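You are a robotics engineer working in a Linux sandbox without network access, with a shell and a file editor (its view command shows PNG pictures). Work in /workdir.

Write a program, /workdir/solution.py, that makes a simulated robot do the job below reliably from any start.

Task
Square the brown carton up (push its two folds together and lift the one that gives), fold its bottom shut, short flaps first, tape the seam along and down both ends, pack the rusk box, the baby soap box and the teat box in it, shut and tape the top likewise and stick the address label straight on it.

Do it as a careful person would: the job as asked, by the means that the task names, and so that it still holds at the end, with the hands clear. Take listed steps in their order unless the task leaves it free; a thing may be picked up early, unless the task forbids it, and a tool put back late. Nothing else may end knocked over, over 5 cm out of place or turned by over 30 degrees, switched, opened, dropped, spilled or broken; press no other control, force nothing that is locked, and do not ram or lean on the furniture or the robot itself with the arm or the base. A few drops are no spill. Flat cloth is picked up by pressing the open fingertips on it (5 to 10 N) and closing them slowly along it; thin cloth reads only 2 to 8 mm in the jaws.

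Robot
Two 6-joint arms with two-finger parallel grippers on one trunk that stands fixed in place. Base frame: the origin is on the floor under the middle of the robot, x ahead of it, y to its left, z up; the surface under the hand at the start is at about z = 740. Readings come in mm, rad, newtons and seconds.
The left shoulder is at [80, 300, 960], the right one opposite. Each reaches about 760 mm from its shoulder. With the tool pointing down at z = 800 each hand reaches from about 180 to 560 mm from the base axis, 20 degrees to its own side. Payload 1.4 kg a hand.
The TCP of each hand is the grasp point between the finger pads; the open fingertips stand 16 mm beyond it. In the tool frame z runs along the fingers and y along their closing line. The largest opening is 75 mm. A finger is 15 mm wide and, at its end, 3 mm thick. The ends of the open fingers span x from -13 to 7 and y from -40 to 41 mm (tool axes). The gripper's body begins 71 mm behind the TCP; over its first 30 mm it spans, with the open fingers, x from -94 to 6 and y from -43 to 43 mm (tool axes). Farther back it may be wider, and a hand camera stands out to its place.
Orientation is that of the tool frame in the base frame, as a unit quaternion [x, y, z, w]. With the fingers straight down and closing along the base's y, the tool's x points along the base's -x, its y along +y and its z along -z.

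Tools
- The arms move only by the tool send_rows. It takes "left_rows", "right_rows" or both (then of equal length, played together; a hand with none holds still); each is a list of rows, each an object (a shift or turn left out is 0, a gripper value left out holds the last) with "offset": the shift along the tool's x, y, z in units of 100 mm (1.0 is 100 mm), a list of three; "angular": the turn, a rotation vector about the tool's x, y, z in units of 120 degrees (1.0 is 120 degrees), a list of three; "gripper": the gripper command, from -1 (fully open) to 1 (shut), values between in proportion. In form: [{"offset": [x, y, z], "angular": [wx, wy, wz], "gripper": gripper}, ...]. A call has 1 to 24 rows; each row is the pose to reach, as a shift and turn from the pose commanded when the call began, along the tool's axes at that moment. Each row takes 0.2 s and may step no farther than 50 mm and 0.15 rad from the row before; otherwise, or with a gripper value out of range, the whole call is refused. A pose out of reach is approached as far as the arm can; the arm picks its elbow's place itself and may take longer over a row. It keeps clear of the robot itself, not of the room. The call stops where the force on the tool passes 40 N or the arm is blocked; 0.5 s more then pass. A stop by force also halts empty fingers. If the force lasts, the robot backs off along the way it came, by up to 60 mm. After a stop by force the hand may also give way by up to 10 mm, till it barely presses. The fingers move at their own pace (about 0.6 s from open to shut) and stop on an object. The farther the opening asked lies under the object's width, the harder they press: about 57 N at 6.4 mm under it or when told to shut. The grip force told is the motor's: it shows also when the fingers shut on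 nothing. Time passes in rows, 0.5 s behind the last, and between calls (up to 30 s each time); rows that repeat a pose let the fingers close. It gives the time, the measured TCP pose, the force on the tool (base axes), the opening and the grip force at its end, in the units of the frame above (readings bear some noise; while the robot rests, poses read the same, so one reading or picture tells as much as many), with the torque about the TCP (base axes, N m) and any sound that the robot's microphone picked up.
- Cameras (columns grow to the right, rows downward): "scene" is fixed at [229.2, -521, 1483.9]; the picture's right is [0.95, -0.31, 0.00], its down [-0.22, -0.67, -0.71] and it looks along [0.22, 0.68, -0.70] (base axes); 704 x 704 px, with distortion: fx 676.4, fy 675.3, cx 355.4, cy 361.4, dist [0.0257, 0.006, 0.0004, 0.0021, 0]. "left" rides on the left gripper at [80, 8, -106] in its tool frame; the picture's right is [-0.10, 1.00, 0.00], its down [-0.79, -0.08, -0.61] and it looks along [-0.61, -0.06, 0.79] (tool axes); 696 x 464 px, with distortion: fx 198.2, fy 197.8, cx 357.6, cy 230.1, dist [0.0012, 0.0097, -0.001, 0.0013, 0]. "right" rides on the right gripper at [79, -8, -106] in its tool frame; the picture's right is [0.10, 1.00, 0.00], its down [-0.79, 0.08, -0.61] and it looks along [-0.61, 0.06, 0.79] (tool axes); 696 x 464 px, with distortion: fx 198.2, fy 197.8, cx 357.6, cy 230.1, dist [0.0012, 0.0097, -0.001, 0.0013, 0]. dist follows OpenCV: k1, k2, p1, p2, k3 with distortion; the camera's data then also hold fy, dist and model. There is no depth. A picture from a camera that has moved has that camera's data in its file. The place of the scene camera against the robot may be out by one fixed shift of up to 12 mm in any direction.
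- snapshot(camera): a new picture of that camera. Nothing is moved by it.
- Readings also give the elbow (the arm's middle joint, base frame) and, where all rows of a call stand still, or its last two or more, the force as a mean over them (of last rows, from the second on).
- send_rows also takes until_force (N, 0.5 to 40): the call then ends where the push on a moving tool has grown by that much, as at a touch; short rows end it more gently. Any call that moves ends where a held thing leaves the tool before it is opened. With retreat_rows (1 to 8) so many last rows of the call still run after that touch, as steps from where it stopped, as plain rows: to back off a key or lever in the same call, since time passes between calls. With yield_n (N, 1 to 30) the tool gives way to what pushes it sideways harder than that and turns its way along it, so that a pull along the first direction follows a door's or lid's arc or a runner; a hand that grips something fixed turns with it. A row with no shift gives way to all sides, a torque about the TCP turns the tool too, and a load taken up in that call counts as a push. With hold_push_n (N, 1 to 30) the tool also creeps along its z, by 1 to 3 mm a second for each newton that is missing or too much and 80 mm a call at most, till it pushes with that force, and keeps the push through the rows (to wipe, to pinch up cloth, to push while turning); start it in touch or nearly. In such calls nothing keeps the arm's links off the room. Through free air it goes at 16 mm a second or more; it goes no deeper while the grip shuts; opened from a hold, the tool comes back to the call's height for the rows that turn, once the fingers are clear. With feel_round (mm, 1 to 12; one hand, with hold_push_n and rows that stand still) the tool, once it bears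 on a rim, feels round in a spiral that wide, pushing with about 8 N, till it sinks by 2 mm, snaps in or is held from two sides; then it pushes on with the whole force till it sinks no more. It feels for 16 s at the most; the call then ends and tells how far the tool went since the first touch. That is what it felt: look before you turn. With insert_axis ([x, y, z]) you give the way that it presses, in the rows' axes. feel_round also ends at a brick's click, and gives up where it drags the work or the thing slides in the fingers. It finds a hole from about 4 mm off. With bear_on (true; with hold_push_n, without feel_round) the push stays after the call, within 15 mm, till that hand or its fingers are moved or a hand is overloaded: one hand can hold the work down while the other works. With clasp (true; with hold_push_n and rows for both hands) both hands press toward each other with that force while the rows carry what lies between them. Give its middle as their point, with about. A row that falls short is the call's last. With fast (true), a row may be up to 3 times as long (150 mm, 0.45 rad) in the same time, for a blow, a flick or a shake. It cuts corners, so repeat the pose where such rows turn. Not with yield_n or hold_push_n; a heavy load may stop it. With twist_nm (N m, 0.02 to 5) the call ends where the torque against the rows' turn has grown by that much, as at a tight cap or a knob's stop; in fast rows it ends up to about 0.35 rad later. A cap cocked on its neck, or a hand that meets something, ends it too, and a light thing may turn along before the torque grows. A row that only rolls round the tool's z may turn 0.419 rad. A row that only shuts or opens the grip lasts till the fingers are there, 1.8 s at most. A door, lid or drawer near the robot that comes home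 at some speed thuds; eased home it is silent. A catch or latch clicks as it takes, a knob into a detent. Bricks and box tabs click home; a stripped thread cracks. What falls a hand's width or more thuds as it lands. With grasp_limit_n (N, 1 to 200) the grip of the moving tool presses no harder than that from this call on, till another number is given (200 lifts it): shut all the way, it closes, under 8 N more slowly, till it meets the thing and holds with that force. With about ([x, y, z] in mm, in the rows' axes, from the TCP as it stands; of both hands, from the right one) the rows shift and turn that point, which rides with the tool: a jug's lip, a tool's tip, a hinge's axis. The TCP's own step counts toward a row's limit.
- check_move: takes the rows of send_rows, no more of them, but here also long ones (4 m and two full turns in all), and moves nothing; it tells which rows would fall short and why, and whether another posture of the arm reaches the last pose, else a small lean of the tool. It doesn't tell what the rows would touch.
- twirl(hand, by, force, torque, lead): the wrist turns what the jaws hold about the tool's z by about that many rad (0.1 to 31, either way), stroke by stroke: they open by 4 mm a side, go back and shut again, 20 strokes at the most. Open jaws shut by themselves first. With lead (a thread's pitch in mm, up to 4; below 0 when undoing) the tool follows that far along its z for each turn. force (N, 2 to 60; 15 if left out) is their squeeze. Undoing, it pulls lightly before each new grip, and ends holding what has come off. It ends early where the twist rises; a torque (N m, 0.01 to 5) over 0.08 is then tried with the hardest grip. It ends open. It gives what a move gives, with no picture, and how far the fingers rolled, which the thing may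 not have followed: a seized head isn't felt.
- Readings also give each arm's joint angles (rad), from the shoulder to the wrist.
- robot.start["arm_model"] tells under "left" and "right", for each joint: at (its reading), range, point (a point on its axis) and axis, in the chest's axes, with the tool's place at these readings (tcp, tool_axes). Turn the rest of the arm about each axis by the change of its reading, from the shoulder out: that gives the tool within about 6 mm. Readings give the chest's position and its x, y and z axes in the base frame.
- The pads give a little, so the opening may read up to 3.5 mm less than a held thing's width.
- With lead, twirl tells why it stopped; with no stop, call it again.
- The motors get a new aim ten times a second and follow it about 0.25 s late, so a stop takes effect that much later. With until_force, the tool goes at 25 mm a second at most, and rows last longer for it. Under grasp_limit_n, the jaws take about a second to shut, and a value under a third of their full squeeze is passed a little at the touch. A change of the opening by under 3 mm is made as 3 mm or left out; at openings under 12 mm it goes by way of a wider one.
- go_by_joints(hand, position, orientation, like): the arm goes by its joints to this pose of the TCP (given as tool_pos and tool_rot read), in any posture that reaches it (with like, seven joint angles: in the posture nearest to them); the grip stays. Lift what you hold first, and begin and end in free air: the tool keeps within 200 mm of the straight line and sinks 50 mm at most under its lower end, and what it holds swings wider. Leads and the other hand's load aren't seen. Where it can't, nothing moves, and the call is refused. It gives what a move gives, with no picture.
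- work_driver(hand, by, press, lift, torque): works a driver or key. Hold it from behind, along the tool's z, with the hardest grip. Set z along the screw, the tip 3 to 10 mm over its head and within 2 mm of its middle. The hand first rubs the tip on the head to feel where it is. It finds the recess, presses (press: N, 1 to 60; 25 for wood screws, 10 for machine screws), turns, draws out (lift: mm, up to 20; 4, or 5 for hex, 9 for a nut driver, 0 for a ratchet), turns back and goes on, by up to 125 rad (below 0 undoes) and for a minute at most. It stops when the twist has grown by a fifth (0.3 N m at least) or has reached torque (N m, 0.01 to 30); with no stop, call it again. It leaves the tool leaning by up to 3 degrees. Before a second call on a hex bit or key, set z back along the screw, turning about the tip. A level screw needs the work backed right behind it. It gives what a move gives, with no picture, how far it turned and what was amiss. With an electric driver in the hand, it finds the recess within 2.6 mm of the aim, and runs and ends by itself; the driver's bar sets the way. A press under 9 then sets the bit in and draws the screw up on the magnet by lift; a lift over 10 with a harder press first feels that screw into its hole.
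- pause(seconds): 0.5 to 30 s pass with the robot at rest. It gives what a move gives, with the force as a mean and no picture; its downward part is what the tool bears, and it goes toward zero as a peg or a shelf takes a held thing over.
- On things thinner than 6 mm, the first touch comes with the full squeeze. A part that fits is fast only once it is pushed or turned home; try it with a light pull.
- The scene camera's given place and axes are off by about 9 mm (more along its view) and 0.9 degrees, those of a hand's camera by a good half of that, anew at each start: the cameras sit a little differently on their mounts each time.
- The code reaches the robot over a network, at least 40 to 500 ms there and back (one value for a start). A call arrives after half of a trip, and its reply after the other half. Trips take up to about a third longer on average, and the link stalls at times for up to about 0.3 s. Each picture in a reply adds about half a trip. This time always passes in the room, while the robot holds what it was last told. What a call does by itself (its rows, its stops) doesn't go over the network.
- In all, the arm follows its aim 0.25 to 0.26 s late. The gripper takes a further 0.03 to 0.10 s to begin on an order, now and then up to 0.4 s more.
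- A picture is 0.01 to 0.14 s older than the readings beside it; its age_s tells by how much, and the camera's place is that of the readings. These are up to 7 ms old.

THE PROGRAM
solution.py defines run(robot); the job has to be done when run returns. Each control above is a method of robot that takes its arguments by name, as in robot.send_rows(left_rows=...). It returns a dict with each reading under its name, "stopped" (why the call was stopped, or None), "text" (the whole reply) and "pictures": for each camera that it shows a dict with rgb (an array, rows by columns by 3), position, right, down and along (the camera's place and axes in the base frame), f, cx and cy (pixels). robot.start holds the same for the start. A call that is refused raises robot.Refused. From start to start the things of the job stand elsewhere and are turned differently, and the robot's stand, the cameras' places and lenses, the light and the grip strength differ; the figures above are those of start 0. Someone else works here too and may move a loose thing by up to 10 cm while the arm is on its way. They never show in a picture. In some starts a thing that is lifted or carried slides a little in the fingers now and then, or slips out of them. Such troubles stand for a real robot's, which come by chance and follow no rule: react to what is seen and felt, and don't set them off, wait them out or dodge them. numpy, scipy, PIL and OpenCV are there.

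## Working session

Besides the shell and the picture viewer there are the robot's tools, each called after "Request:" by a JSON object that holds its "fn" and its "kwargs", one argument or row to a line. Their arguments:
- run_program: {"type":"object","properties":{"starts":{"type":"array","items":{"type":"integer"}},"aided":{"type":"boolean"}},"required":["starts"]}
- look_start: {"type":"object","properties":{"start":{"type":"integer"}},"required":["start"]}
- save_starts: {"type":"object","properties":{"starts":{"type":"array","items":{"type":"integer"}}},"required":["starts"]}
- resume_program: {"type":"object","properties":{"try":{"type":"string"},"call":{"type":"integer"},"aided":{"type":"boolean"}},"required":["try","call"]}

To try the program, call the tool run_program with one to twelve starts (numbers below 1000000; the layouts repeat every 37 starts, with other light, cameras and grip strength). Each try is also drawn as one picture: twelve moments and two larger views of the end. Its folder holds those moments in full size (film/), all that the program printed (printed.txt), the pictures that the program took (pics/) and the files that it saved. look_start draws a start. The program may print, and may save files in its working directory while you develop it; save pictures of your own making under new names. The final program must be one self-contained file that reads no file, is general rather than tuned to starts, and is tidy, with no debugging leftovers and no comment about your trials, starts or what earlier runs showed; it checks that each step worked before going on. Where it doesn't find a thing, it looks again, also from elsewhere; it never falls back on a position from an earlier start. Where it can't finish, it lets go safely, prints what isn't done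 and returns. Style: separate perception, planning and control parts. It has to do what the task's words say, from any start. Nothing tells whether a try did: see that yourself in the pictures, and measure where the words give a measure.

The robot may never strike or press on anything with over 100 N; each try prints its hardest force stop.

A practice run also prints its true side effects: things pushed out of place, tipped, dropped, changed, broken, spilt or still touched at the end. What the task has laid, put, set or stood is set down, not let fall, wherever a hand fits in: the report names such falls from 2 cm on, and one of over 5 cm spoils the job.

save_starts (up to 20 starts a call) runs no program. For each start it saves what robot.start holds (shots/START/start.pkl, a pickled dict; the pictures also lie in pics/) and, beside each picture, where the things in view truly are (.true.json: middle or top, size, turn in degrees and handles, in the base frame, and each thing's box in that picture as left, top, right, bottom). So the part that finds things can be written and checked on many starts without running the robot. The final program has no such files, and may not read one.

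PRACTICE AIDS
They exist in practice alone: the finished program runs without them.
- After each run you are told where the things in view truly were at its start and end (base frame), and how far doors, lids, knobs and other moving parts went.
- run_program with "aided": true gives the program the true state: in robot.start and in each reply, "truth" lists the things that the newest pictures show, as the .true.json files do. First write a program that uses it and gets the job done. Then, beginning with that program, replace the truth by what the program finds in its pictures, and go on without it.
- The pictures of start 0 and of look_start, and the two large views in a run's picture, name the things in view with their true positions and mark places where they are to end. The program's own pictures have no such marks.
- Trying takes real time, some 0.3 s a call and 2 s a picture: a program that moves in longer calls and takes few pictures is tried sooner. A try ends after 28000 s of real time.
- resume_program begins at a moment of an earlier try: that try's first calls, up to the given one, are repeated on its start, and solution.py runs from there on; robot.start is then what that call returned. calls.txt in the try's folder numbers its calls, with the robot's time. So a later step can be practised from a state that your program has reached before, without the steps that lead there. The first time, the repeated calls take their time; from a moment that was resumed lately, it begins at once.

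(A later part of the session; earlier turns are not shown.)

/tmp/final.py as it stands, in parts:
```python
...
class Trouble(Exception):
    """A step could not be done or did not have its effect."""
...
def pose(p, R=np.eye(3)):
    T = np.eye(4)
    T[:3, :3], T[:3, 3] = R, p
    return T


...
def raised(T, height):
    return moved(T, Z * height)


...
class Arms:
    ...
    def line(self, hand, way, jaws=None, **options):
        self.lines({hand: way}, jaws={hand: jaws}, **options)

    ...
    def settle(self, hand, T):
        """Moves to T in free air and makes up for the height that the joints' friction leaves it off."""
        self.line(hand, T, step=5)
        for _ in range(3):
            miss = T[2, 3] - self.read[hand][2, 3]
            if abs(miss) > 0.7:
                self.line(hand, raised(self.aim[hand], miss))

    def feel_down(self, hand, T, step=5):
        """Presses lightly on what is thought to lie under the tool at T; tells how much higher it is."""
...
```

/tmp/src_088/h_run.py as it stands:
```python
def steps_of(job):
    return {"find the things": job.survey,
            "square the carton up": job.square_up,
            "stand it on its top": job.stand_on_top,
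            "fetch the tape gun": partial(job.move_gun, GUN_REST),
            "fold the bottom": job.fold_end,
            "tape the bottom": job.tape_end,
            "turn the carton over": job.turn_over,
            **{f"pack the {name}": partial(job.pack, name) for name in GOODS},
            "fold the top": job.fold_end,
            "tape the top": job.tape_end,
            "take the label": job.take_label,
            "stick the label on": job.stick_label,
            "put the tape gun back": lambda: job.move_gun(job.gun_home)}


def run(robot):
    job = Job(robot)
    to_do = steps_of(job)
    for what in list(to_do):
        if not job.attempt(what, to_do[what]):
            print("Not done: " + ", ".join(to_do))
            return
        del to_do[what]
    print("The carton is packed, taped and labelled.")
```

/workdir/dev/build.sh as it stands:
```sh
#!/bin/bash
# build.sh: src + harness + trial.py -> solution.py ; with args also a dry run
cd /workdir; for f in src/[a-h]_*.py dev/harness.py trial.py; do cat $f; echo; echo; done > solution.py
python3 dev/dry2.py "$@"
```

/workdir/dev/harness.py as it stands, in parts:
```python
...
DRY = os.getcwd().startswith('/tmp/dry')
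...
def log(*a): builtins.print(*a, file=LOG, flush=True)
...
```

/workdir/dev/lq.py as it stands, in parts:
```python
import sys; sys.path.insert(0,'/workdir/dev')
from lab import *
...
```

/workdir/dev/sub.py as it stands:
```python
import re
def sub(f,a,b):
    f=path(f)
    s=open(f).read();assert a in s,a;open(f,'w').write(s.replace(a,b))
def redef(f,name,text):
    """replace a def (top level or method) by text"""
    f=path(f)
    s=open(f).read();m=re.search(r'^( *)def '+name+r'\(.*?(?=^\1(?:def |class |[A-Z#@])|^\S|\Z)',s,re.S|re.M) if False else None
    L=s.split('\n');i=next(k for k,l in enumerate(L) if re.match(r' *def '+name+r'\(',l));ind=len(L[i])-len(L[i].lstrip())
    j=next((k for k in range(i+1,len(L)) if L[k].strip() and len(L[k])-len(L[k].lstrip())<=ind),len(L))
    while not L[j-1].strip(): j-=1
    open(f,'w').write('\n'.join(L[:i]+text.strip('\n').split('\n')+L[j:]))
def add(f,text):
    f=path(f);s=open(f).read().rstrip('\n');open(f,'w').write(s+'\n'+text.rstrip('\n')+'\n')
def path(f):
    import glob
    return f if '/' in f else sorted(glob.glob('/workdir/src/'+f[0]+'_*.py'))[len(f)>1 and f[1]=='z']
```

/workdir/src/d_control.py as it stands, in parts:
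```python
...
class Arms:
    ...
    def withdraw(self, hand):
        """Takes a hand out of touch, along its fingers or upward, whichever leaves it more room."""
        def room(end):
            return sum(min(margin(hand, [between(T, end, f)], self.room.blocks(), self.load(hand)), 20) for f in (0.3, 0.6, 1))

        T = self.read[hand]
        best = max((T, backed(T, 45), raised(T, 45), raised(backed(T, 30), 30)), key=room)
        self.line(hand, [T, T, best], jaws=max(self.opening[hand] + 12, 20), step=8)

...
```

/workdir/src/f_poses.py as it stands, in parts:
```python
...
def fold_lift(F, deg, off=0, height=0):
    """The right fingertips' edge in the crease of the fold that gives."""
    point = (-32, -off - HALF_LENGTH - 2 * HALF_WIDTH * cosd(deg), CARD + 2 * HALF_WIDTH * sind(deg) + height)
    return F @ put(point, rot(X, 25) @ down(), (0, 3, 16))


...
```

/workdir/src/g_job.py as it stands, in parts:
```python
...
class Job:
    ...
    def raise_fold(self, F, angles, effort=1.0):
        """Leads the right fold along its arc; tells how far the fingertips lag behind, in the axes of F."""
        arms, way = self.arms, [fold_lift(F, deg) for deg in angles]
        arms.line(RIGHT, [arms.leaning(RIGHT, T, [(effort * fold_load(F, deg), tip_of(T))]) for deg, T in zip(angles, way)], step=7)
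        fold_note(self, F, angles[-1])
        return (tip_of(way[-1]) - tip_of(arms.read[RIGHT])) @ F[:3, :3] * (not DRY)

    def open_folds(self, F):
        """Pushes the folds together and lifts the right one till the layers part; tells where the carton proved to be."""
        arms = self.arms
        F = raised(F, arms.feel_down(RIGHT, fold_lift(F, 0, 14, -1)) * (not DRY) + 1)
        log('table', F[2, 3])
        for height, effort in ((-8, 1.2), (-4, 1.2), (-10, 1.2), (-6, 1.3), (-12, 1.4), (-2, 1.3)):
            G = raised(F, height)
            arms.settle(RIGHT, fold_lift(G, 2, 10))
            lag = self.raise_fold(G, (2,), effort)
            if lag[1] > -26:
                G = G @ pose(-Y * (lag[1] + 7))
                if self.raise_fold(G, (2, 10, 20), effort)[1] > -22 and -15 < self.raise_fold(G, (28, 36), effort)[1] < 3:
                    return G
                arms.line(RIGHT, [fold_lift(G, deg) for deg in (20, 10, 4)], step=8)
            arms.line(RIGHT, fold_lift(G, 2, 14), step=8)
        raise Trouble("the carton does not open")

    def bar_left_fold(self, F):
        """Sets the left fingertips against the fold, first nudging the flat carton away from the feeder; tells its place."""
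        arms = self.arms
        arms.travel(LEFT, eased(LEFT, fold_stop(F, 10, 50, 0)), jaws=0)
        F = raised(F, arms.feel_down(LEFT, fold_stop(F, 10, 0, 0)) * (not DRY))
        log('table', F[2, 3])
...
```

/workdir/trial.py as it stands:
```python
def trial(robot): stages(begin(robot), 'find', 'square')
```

```bash
cd /workdir; sed -n 150,178p src/g_job.py; cat src/h_run.py; cat src/f_zlayout.py
```

```text
        note(self, "slid", "slid" + name[:3])
        arms.lines({hand: [arms.read[hand], eased(hand, raised(arms.read[hand], 50))] for hand in points}, step=10)

    def slide(self, name, goal, is_fine, points, force, spread=LOOSE):
        """Drags a thing toward a goal till it is seen in a place that is fine."""
        for _ in range(4):
            self.drag(name, goal, points, force)
            self.arms.park(RIGHT)
            if is_fine(self.eyes.find(name, LEFT, spread)):
                return
        raise Trouble(f"the {name} does not slide into its place")

    def make_room(self):
        """Moves aside the boxes that lie where the carton is to go, and brings the carton to where it can be opened."""
        def has_room(C):
            F = C @ inv(lying_pose(np.eye(4), 2))
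            log('open', ints(list(layout.opening_margins(F))))
            return layout.can_open(F) and min(layout.opening_margins(F)) > 0

        layout = self.layout
        for name in filter(layout.is_in_the_way, GOODS):
            self.arms.park(RIGHT)
            self.pick(name)
            self.set_down(LEFT, layout.aside(self.arms.held[LEFT]))
        if not layout.can_open(footing(self.room.carton)):
            self.arms.park(RIGHT)
            self.eyes.find("carton", LEFT)
            self.slide("carton", lying_pose(layout.flat, 2), has_room, FLAT_POINTS, 9)

def steps_of(job):
    return {"find the things": job.survey,
            "make room": job.make_room,
            "square the carton up": job.square_up,
            "stand it on its top": job.stand_on_top,
            "fetch the tape gun": lambda: job.move_gun(job.layout.gun_rest),
            "fold the bottom": job.fold_end,
            "tape the bottom": job.tape_end,
            "turn the carton over": job.turn_over,
            **{f"pack the {name}": partial(job.pack, name) for name in GOODS},
            "fold the top": job.fold_end,
            "tape the top": job.tape_end,
            "take the label": job.take_label,
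            "stick the label on": job.stick_label,
            "put the tape gun back": lambda: job.move_gun(job.layout.gun_home)}


def run(robot):
    job = Job(robot)
    to_do = steps_of(job)
    for what in list(to_do):
        if not job.attempt(what, to_do[what]):
            print("Not done: " + ", ".join(to_do))
            return
        del to_do[what]
    print("The carton is packed, taped and labelled.")
# ---------------------------------------- planning: where the work is done

def best_on_grid(middle, margins, enough, shifts, turns):
    """The place round a middle one that leaves most room, up to enough; margins(place) yields distances to spare."""
    def cost(change):
        return np.linalg.norm(change * (1, 1, 1, 3, 3, 3)) / 30

    best, place = -np.inf, middle
    for change in sorted(np.array([(x, y, 0, 0, 0, turn) for x in shifts for y in shifts for turn in turns]), key=cost):
        least, T = enough, nudged(middle, change)
        if least - cost(change) <= best:
            break
        for spare in margins(T):
            least = min(least, spare)
            if least - cost(change) <= best:
                break
        else:
            best, place = least - cost(change), T
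    return place


def best_place(handiest, margins, enough=12, turns=range(-45, 46, 5)):
    rough = best_on_grid(handiest, margins, enough, range(-150, 151, 15), turns)
    layout_note(best_on_grid(rough, margins, enough, range(-12, 13, 4), (0,)), margins)
    return best_on_grid(rough, margins, enough, range(-12, 13, 4), (0,))


def best_touch(hand, touches, way, blocks, enough=np.inf):
    """Of the ways to touch the carton, the first that leaves the arm enough room, or most, while the carton goes this way."""
    return max(touches, key=lambda T: min(margin(hand, [C @ T for C in way], blocks, opening=0), enough))


def bulk(C):
    """The space that the standing carton takes."""
    return block(raised(shadow(C), 125), (2 * END, 2 * (HALF_WIDTH + CARD), 250))


def shut_block(C):
    return block(C, (2 * END, 2 * (HALF_WIDTH + CARD), 2 * TOP))


def opening_space(F):
    """The space that the flat carton needs to be opened."""
    return block(F @ pose((0, -65, 80)), (2 * (HALF_HEIGHT + FLAP), 400, 160))


class Layout:
    """The places for the stages of the job, each as near to where the arms work best as this room allows."""

    def __init__(self, room):
        self.room, self.gun_found = room, room.things["gun"][0]
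        self.fixed = {name: b for name, b in room.things.items() if name not in (*GOODS, "gun", "table")}
        self.fixed["label"] = block(room.things["label"][0], (*SIZES["label"][:2], 20))
        self.flat = footing(room.carton)
        if not self.can_open(self.flat):
            self.flat = best_place(pose((400, -45, TABLE)), self.opening_margins, 16)
        self.packing = best_place(carton_pose((360, -42), 185, False), self.packing_margins)
        self.bottom = best_place(carton_pose((435, -45), 138, True), self.turning_margins)
        self.standing = best_place(self.bottom, self.standing_margins)
        self.top = best_place(carton_pose((465, -72), 138, False), self.closing_margins)
        self.reserved = {"standing": bulk(self.standing), "bottom": bulk(self.bottom), "packing": bulk(self.packing)}
        self.gun_rest = best_place(pose((400, -440, self.gun_found[2, 3]), rot(Z, -95)), self.gun_margins, 20)
        self.gun_home = best_place(self.gun_found, self.home_margins, 18)

    def on_table(self, T, length, width):
        """How far a rectangle lies inside the table's front edge."""
        return app(inv(self.fixed["label"][0]) @ T, rectangle(0, length, width))[:, 0].min() - TABLE_EDGE

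    def can_open(self, F):
        return distance(opening_space(F), {"stand": self.fixed["stand"]}) > 12 and abs(heading(F[:3, 0])) < 25

    def opening_margins(self, F):
        C = lying_pose(F, 90)
        yield self.on_table(F, 64, 220)
        yield distance(opening_space(F), self.fixed)
        yield margin(RIGHT, [fold_lift(F, 0, 40), fold_lift(F, 90), fold_lift(F, 138)], self.fixed)
        yield margin(LEFT, [fold_stop(F, 3, 0), backed(roof_hook(C, 0), 45), roof_hook(C, TIPPED)], self.fixed)

    def packing_margins(self, C):
        yield self.on_table(C, 70, 70)
        yield distance(bulk(C), self.fixed)

    def standing_margins(self, C):
        yield distance(bulk(C), self.fixed) - 12
        yield margin(LEFT, [backed(roof_pinch(C), 45), near_short_pinch(C, -4)], self.fixed)
        way = way_onto_top(lying_pose(self.flat, 90), C)
        yield margin(LEFT, [*map(roof_pinch, way[2:])], self.fixed) + 6
        swept = dict(enumerate(panel for stage in way for panel in Carton(stage, True).panels()))
        yield from (distance(self.fixed[name], swept) for name in ("feeder", "label"))

    def closing_margins(self, C):
        yield self.on_table(C, 170, 110)
        yield distance(bulk(C), self.fixed) - 12
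        rollers = [(seam_path(s)[0], seam_nose(s)) for s in (-128, -40, 105, TAPE_END)] + [TAPE_STANDOFF, *TAPE_CUT]
        yield margin(RIGHT, [gun_at(C, *roller) @ GUN_WORK_GRIP for roller in rollers], self.fixed, load_balls("gun", GUN_WORK_GRIP))
        left_arm = arm_balls(LEFT, joints(LEFT, side_hold(C)), hand_balls(0))[0][0]
        yield cdist([app(gun_at(C, *roller), GUN_BUTT) for roller in rollers], left_arm).min() - 62
        pinches = [long_pinch(C, "far long", HANDED_OVER), long_pinch(C, "near long", 80)]
        yield margin(LEFT, [*pinches, backed(pinches[0], 36), near_short_pinch(C, -10), near_short_push(C, 163), side_hold(C)], self.fixed)
        yield margin(RIGHT, [far_short_pinch(C, 10), far_short_fork(C, 90), far_long_press(C, 45, 45)], self.fixed)

    def way_to_packing(self, C):
        """The carton goes there low, unless it has to pass over the feeder."""
        free = min(distance(bulk(between(C, self.packing, f)), self.fixed) for f in (0.15, 0.3, 0.5)) > 15
        return way_onto_wall(self.packing, C, 20 if free else 90)

    def turning_margins(self, C):
        yield from self.closing_margins(C)
        way = [C @ pose(-20 * Y), *self.way_to_packing(C)]
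        yield max(margin(RIGHT, [stage @ T for stage in way], self.fixed) for T in wall_touches(C, -10 * Z, -Y))

    def labelling_margins(self, C):
        L, S, shut = self.fixed["label"][0], C @ LABEL_SPOT, shut_block(C)
        yield self.on_table(C, 170, 110)
        yield distance(shut, self.fixed) + 15
        yield margin(LEFT, [L @ LABEL_GRIP, backed(L @ LABEL_GRIP, 50), *peeling_way(L)], {"carton": shut}, opening=36)
        yield margin(LEFT, [label_hold(S, 100), label_hold(S, 9), backed(label_hold(S, 9), 90)], self.fixed)
        yield margin(RIGHT, [label_dab(S @ pose(-50 * Y), 100, 60), label_dab(S, -45)], self.fixed)

    def gun_margins(self, G):
        yield self.on_table(G, *SIZES["gun"][:2])
        yield distance(block(G, SIZES["gun"]), {**self.fixed, **self.reserved, "top": bulk(self.top)})
        yield margin(RIGHT, [raised(G @ grip, height) for grip in (GUN_CARRY_GRIP, GUN_WORK_GRIP) for height in (0, 80)], self.fixed)

    def room_by_stand(self, T):
        return margin(RIGHT, [raised(T, height) for height in (0, 20, 40, 60)], {"stand": self.fixed["stand"]}, opening=GUN_JAWS)

    def home_margins(self, G):
        shift, turn = gap(G, self.gun_found)
        yield 50 - max(shift, 130 * turn)
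        yield self.room_by_stand(G @ GUN_CARRY_GRIP)

    def is_in_the_way(self, name):
        return distance(self.room.things[name], {**self.reserved, "flat": opening_space(self.flat)}) < 6

    def aside(self, held):
        """A place out of the way for the box in the left hand, if possible one that an upright hand reaches."""
        def margins(T):
            yield 3 * self.on_table(T, *size[:2]) + 30
            yield distance(block(T, size), {**things, **self.reserved, "flat": opening_space(self.flat)})
            grip = inv(T) @ eased(LEFT, T @ held.grip)
            yield 25 - 60 * gap(grip, held.grip)[1]
            yield self.room_to_grip(held.name, T, grip)

        size, things = GOODS[held.name], self.room.blocks(but=("table",))
        return best_place(pose((600, 260, held.origin[2, 3]), held.origin[:3, :3]), margins, 15)

    def room_to_grip(self, name, T, grip):
        return margin(LEFT, [T @ grip, eased(LEFT, backed(T @ grip, 80))], self.room.blocks(but=(name, "table")), opening=75)

    def best_grip(self, name, T):
        """The left hand's grip on a box at T, with the fingers as upright as there is room for."""
        def worth(angles):
            room = self.room_to_grip(name, T, box_grip(GOODS[name], *angles))
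            return min(room, 8) + min(room, 25) / 8 - abs(angles[1]) / 8 - abs(angles[2]) / 3

        return box_grip(GOODS[name], *max(product((0, 180), (0, -6, 6), (0, -4, 4)), key=worth))

    def in_the_open(self, name):
        """A place with room to grip a box, and where to bear on the box to slide it there without rolling it over."""
        def margins(T):
            yield 3 * self.on_table(T, *size[:2])
            yield from (distance(block(between(start, T, f), size), things) / f for f in (1, 0.6, 0.3))
            yield max(self.room_to_grip(name, T, box_grip(size, turn)) for turn in (0, 180))

        size, start, things = GOODS[name], self.room.things[name][0], self.room.blocks(but=(name, "table"))
        goal = best_place(start, margins, 18, turns=(0,))
        return goal, Z * size[2] / 2 - 8 * unit(app(inv(start), goal[:3, 3]) + X)
```

```bash
cd /workdir; python3 - <<'E'
import sys; sys.path.insert(0,'/workdir/dev')
from sub import *
redef('g','open_folds','''    def open_folds(self, F):
        """Pushes the folds together and lifts the right one till the layers part; tells where the carton proved to be."""
        arms, height = self.arms, -5
        F = raised(F, arms.feel_down(RIGHT, fold_lift(F, 0, 14, -1)) * (not DRY) + 1)
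        log('table', F[2, 3])
        for effort in np.linspace(1.2, 1.4, 9):
            G = raised(F, height)
            arms.settle(RIGHT, fold_lift(G, 2, 10))
            lag = self.raise_fold(G, (2,), effort)[1]
            if lag > -26:
                G = G @ pose(-Y * (lag + 7))
                lag = self.raise_fold(G, (2, 10, 20), effort)[1]
                if lag > -22:
                    lag = self.raise_fold(G, (28, 36), effort)[1]
                if -15 < lag < 3:
                    return G
                arms.line(RIGHT, [fold_lift(G, deg) for deg in (20, 10, 4)], step=8)
            arms.line(RIGHT, fold_lift(G, 2, 14), step=8)
            # Fingertips set too low lift both layers and are held back; set too high, they run on over the fold.
            height += 2.7 if lag > 0 else -2
        raise Trouble("the carton does not open")
''')
sub('d',"jaws=max(self.opening[hand] + 12, 20), step=8)","jaws=max(self.opening[hand] + 12, 20) * (self.opening[hand] > 1), step=8)")
E
grep -n "def open_folds" -A24 src/g_job.py | head -30; grep -n -B12 -A14 "TROUBLE" runs/100_start29/log.txt | cut -c1-200
```

```text
98:    def open_folds(self, F):
99-        """Pushes the folds together and lifts the right one till the layers part; tells where the carton proved to be."""
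100-        arms, height = self.arms, -5
101-        F = raised(F, arms.feel_down(RIGHT, fold_lift(F, 0, 14, -1)) * (not DRY) + 1)
102-        log('table', F[2, 3])
103-        for effort in np.linspace(1.2, 1.4, 9):
104-            G = raised(F, height)
105-            arms.settle(RIGHT, fold_lift(G, 2, 10))
106-            lag = self.raise_fold(G, (2,), effort)[1]
107-            if lag > -26:
108-                G = G @ pose(-Y * (lag + 7))
109-                lag = self.raise_fold(G, (2, 10, 20), effort)[1]
110-                if lag > -22:
111-                    lag = self.raise_fold(G, (28, 36), effort)[1]
112-                if -15 < lag < 3:
113-                    return G
114-                arms.line(RIGHT, [fold_lift(G, deg) for deg in (20, 10, 4)], step=8)
115-            arms.line(RIGHT, fold_lift(G, 2, 14), step=8)
116-            # Fingertips set too low lift both layers and are held back; set too high, they run on over the fold.
117-            height += 2.7 if lag > 0 else -2
118-        raise Trouble("the carton does not open")
119-
120-    def bar_left_fold(self, F):
121-        """Sets the left fingertips against the fold, first nudging the flat carton away from the feeder; tells its place."""
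122-        arms = self.arms
140-[520] clasp -4 Le[2,11,-14]F[0,-9,1] Re[7,-9,-10]F[-1,8,1] bb=90 fb=90 rb=90 d[11,-1,7] 1.0deg t91
141-     right wall[125,0,-2] back wall[17,76,8] brown carton[10,-77,8]
142-[522] clasp -4 Le[0,8,-11]F[0,-8,1] Re[2,-11,-12]F[-1,10,1] bb=90 fb=90 rb=90 d[11,-1,10] 0.0deg t90
143-     right wall[124,0,-4] back wall[17,76,10] brown carton[11,-78,10]
144-[524] clasp -4 Le[-2,6,-9]F[1,-7,2] Re[-4,-12,-11]F[0,9,1] bb=90 fb=90 rb=90 d[10,-2,12] 1.0deg t90
145-     right wall[124,-3,0] back wall[17,76,12] brown carton[9,-79,12]
146-[525] clasp -4 Le[-2,6,-6]F[1,-9,0] Re[-4,-11,-7]F[-1,11,-1] bb=90 fb=90 rb=90 d[4,-1,-1] 0.0deg t90
147-     right wall[120,-2,-1] back wall[11,75,-1] brown carton[4,-78,-1]
148-@276 turn_over l cart [28,28,27,27,11,6] [-1,-2,0]~1 [2,90,90,90,90]
149-== turn the carton over: call 276 t 533
150-pick rusk box [0. 0.] 32
151-@278 pick l rusk [58,58] [-2,-1,0]-1 
152:TROUBLE @280 stopped in row 7 (left hand): the force on the tool passed its limit at 43 N (the readings are from after the stop); the commanded pose is now the mea pack:2147 pick:2130 reach_for:16
153-regain right False [-0.   0.1  0.   0.   0.  -0. ]
154-regain left False [-0.3  0.4 -0.9  0.1  0.1 -0.2]
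155-pick rusk box [0. 0.] 32
156-@289 pick l rusk [10,56] [-2,0,0]-0 
157-@291 pick l rusk [48,48] [-3,1,0]0 
158-@293 pick l rusk [52,51] [-3,-1,0]-0 
159-@296 glance pick l rusk [53,52,51] [0,0] [-3,-1,0]-0
160-@300 stow l cart [24,24,8,6,6,17] [0,-3,0]~2 [-3,1,0,0,-2]
161-@303 glance stow l cart [29,7] [2,1] [0,-3,0]~2
162-lowered 0 0.8
163-[584] down Le[0,3,1]F[0,-2,-2] bb=90 fb=90 lb=90 lw=87 rb=90 d[1,2,0] 0.3deg t90
164-@312 pack l rusk [35,35] [0,-1,0]0 
165-== pack the rusk box: call 312 t 589
166-pick baby soap box [0. 0.] 13
167-@314 pick l baby [55,55] [-1,0,0]-0 
168-@316 glance pick l baby [54,52] [0,-1] [-1,0,0]-0
169:TROUBLE @319 stopped in row 9 (left hand): the held thing left the tool; the commanded pose is now the measured one pack:2148 stow:2138 reach_for:1668 approach:1658 travel:668 play:614
170-regain right False [0.  0.1 0.  0.  0.  0. ]
171-regain left False [ 0.2  0.2  0.5 -0.  -0.   0. ]
172-@327 pick l baby [7,50] [-1,-1,0]0 
173-@329 pick l baby [53,52] [-1,-1,0]-0 
174-place marg [431,149] 286 [438,63,82,130,20]
175-higher left -2.0
176-[626] slid Le[21,-16,10]F[-3,3,-6] bb=90 fb=90 lw=87 rb=90 d[1,2,0] 0.3deg t90 heard: thud
177-@337 slide l baby [56,56] [-1,1,0]-0 
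178-pick baby soap box [0. 0.] 20
179-@339 pick l baby [57,58] [-2,-2,0]-1 
180-@342 glance pick l baby [55,55] [1,-1] [-2,-2,0]-1
181-@346 stow l cart [25,6,9,15,11,7] [0,-2,0]~2 [-3,1,0,0,-1]
182-@348 glance stow l cart [29,8] [1,1] [0,-2,0]~2
183-lowered 0 3.3
--
268-white -0.19367361
269-[941] peeled bt=90 ft=90 lt=90 lw=89 rt=90 d[1,2,0] 0.0deg t90
270-== take the label: call 519 t 941
271-@521 lay_label r cart [29,29,26,16,22,5] [-1,1,0]~1 [-1,90,90,90,90]
272-@524 lay_label r cart [27,28,9,27,4,8] [-1,1,0]~1 [-1,90,90,90,90]
273-[949] above bt=90 ft=90 lt=90 lw=89 rt=90 d[2,0,0] -0.7deg t90
274-[955] laid Le[2,-1,4]F[-2,1,0] bt=90 ft=90 lt=90 lw=89 rt=90 d[3,0,0] -0.7deg t90
275-@543 stick_label r stuc [67,67] [0,-1,0]-0 
276-== stick the label on: call 543 t 981
277-@546 take_gun r gun [51,51] [0,2,0]0 
278-@549 glance take_gun r gun [53] [1,-1] [0,2,0]0
279-gun roll 0.0 21.8
280:TROUBLE @551 stopped in row 4 (right hand): the held thing left the tool; the commanded pose is now the measured one <lambda>:2268 move_gun:2245 lift:719 line:636 lines:633 play:614
281-regain right False [-0.1 -0.  -0.2 -0.   0.  -0.1]
282-regain left False [ 0.1 -0.  -0.1  0.   0.   0. ]
283-@560 take_gun r gun [49,50] [0,1,0]-1 
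284-@563 glance take_gun r gun [50] [1,-1] [0,1,0]-1
285-gun roll 0.0 21.8
286-lowered 0 2.0
287-@575 set_down r gun [57,57] [-3,-1,0]-0 
288-== put the tape gun back: call 576 t 1031
```

```bash
cd /workdir; sed -n 1,30p src/a_geometry.py; cat dev/final.py; python3 dev/final.py /tmp/final.py; wc /tmp/final.py; grep -n "^# ---" /tmp/final.py
```

```text
"""Sets up, packs, tapes and labels a carton with two arms.

The parts, in order: geometry, arm model, room model and path planning,
control, perception, the steps of the job.  Lengths are in mm, forces in N
and angles in degrees, but joint angles in rad.  Poses are 4 x 4 matrices.
"""
import copy
import re
from contextlib import suppress
from functools import partial
from itertools import product
from types import SimpleNamespace

import cv2
import numpy as np
from scipy.ndimage import maximum_filter
from scipy.spatial.distance import cdist
from scipy.spatial.transform import Rotation


class Trouble(Exception):
    """A step could not be done or did not have its effect."""


# ---------------------------------------------------------------- geometry

X, Y, Z = np.eye(3)
FINGERTIP = np.array([0.0, 0.0, 16.0])


"""final.py: src without the dev instrumentation -> solution.py"""
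import re,glob,ast,sys
text="\n\n\n".join(open(f).read().strip("\n") for f in sorted(glob.glob('/workdir/src/[a-h]_*.py')))+"\n"
text=re.sub(r"(?m)^ *(\w*note|log|mark)\(.*\n","",text)
text=re.sub(r"(?m)^ *self\.names = .*\n","",text)
for a,b in ((" and not DRY or DRY and run > 20",""),("not DRY and ",""),(" and not DRY",""),("DRY or ","")): text=text.replace(a,b)
text=re.sub(r"= \(([^\n]*)\) \* \(not DRY\)\n",lambda m:("= "+m[1]+"\n") if m[1].count("(")==m[1].count(")") and m[1].find(")")>=m[1].find("(") and not re.search(r"\) \* \(",m[1]) else m[0],text)
text=text.replace(" * (not DRY)","")
assert "DRY" not in text,re.findall(".*DRY.*",text)
tree=ast.parse(text)
out=sys.argv[1] if len(sys.argv)>1 else '/workdir/solution.py'
open(out,'w').write(text)
# unused names
names=set()
for n in tree.body:
    if isinstance(n,(ast.FunctionDef,ast.ClassDef)):
        names.add(n.name)
        if isinstance(n,ast.ClassDef): names|={m.name for m in n.body if isinstance(m,ast.FunctionDef)}
    elif isinstance(n,ast.Assign): names|={x.id for t in n.targets for x in ast.walk(t) if isinstance(x,ast.Name)}
    elif isinstance(n,(ast.Import,ast.ImportFrom)): names|={a.asname or a.name for a in n.names}
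print("unused:",[n for n in names if len(re.findall(r"\b"+n+r"\b",text))<2 and not n.startswith("__")])
print(len(text.split("\n")),"lines; longest",max(map(len,text.split("\n"))))
unused: []
2241 lines; longest 141
  2240  13474 109531 /tmp/final.py
25:# ---------------------------------------------------------------- geometry
152:# --------------------------------------------------------------- arm model
311:# -------------------------------------------- room model and path planning
543:# ----------------------------------------------------------------- control
732:# -------------------------------------------------------------- perception
1200:# ------------------------------------------- planning: where the hands go
1467:# ---------------------------------------- planning: where the work is done
1636:# ---------------------------------------------------- the steps of the job
```

```bash
cd /workdir; python3 - <<'E'
import sys; sys.path.insert(0,'/workdir/dev')
from sub import *
sub('a',"""control, perception, the steps of the job.  Lengths are in mm, forces in N
and angles in degrees, but joint angles in rad.  Poses are 4 x 4 matrices.
""","""control, perception, planning of the hands' poses and of the places of work,
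the steps of the job.  Lengths are in mm, forces in N and angles in degrees,
but joint angles in rad.  Poses are 4 x 4 matrices.
""")
E
echo "def trial(robot): stages(begin(robot))" > trial.py; dev/build.sh 2>&1 | tail -2; python3 dev/final.py; python3 -m pyflakes solution.py 2>&1 | head; cp solution.py dev/final_v1.py
```

```text
! lay_label:2222 {'m': 0.53, 'l:other arm': 6}
dry t 929 cpu 17.5
unused: []
2242 lines; longest 141
python3.13: No module named pyflakes
```

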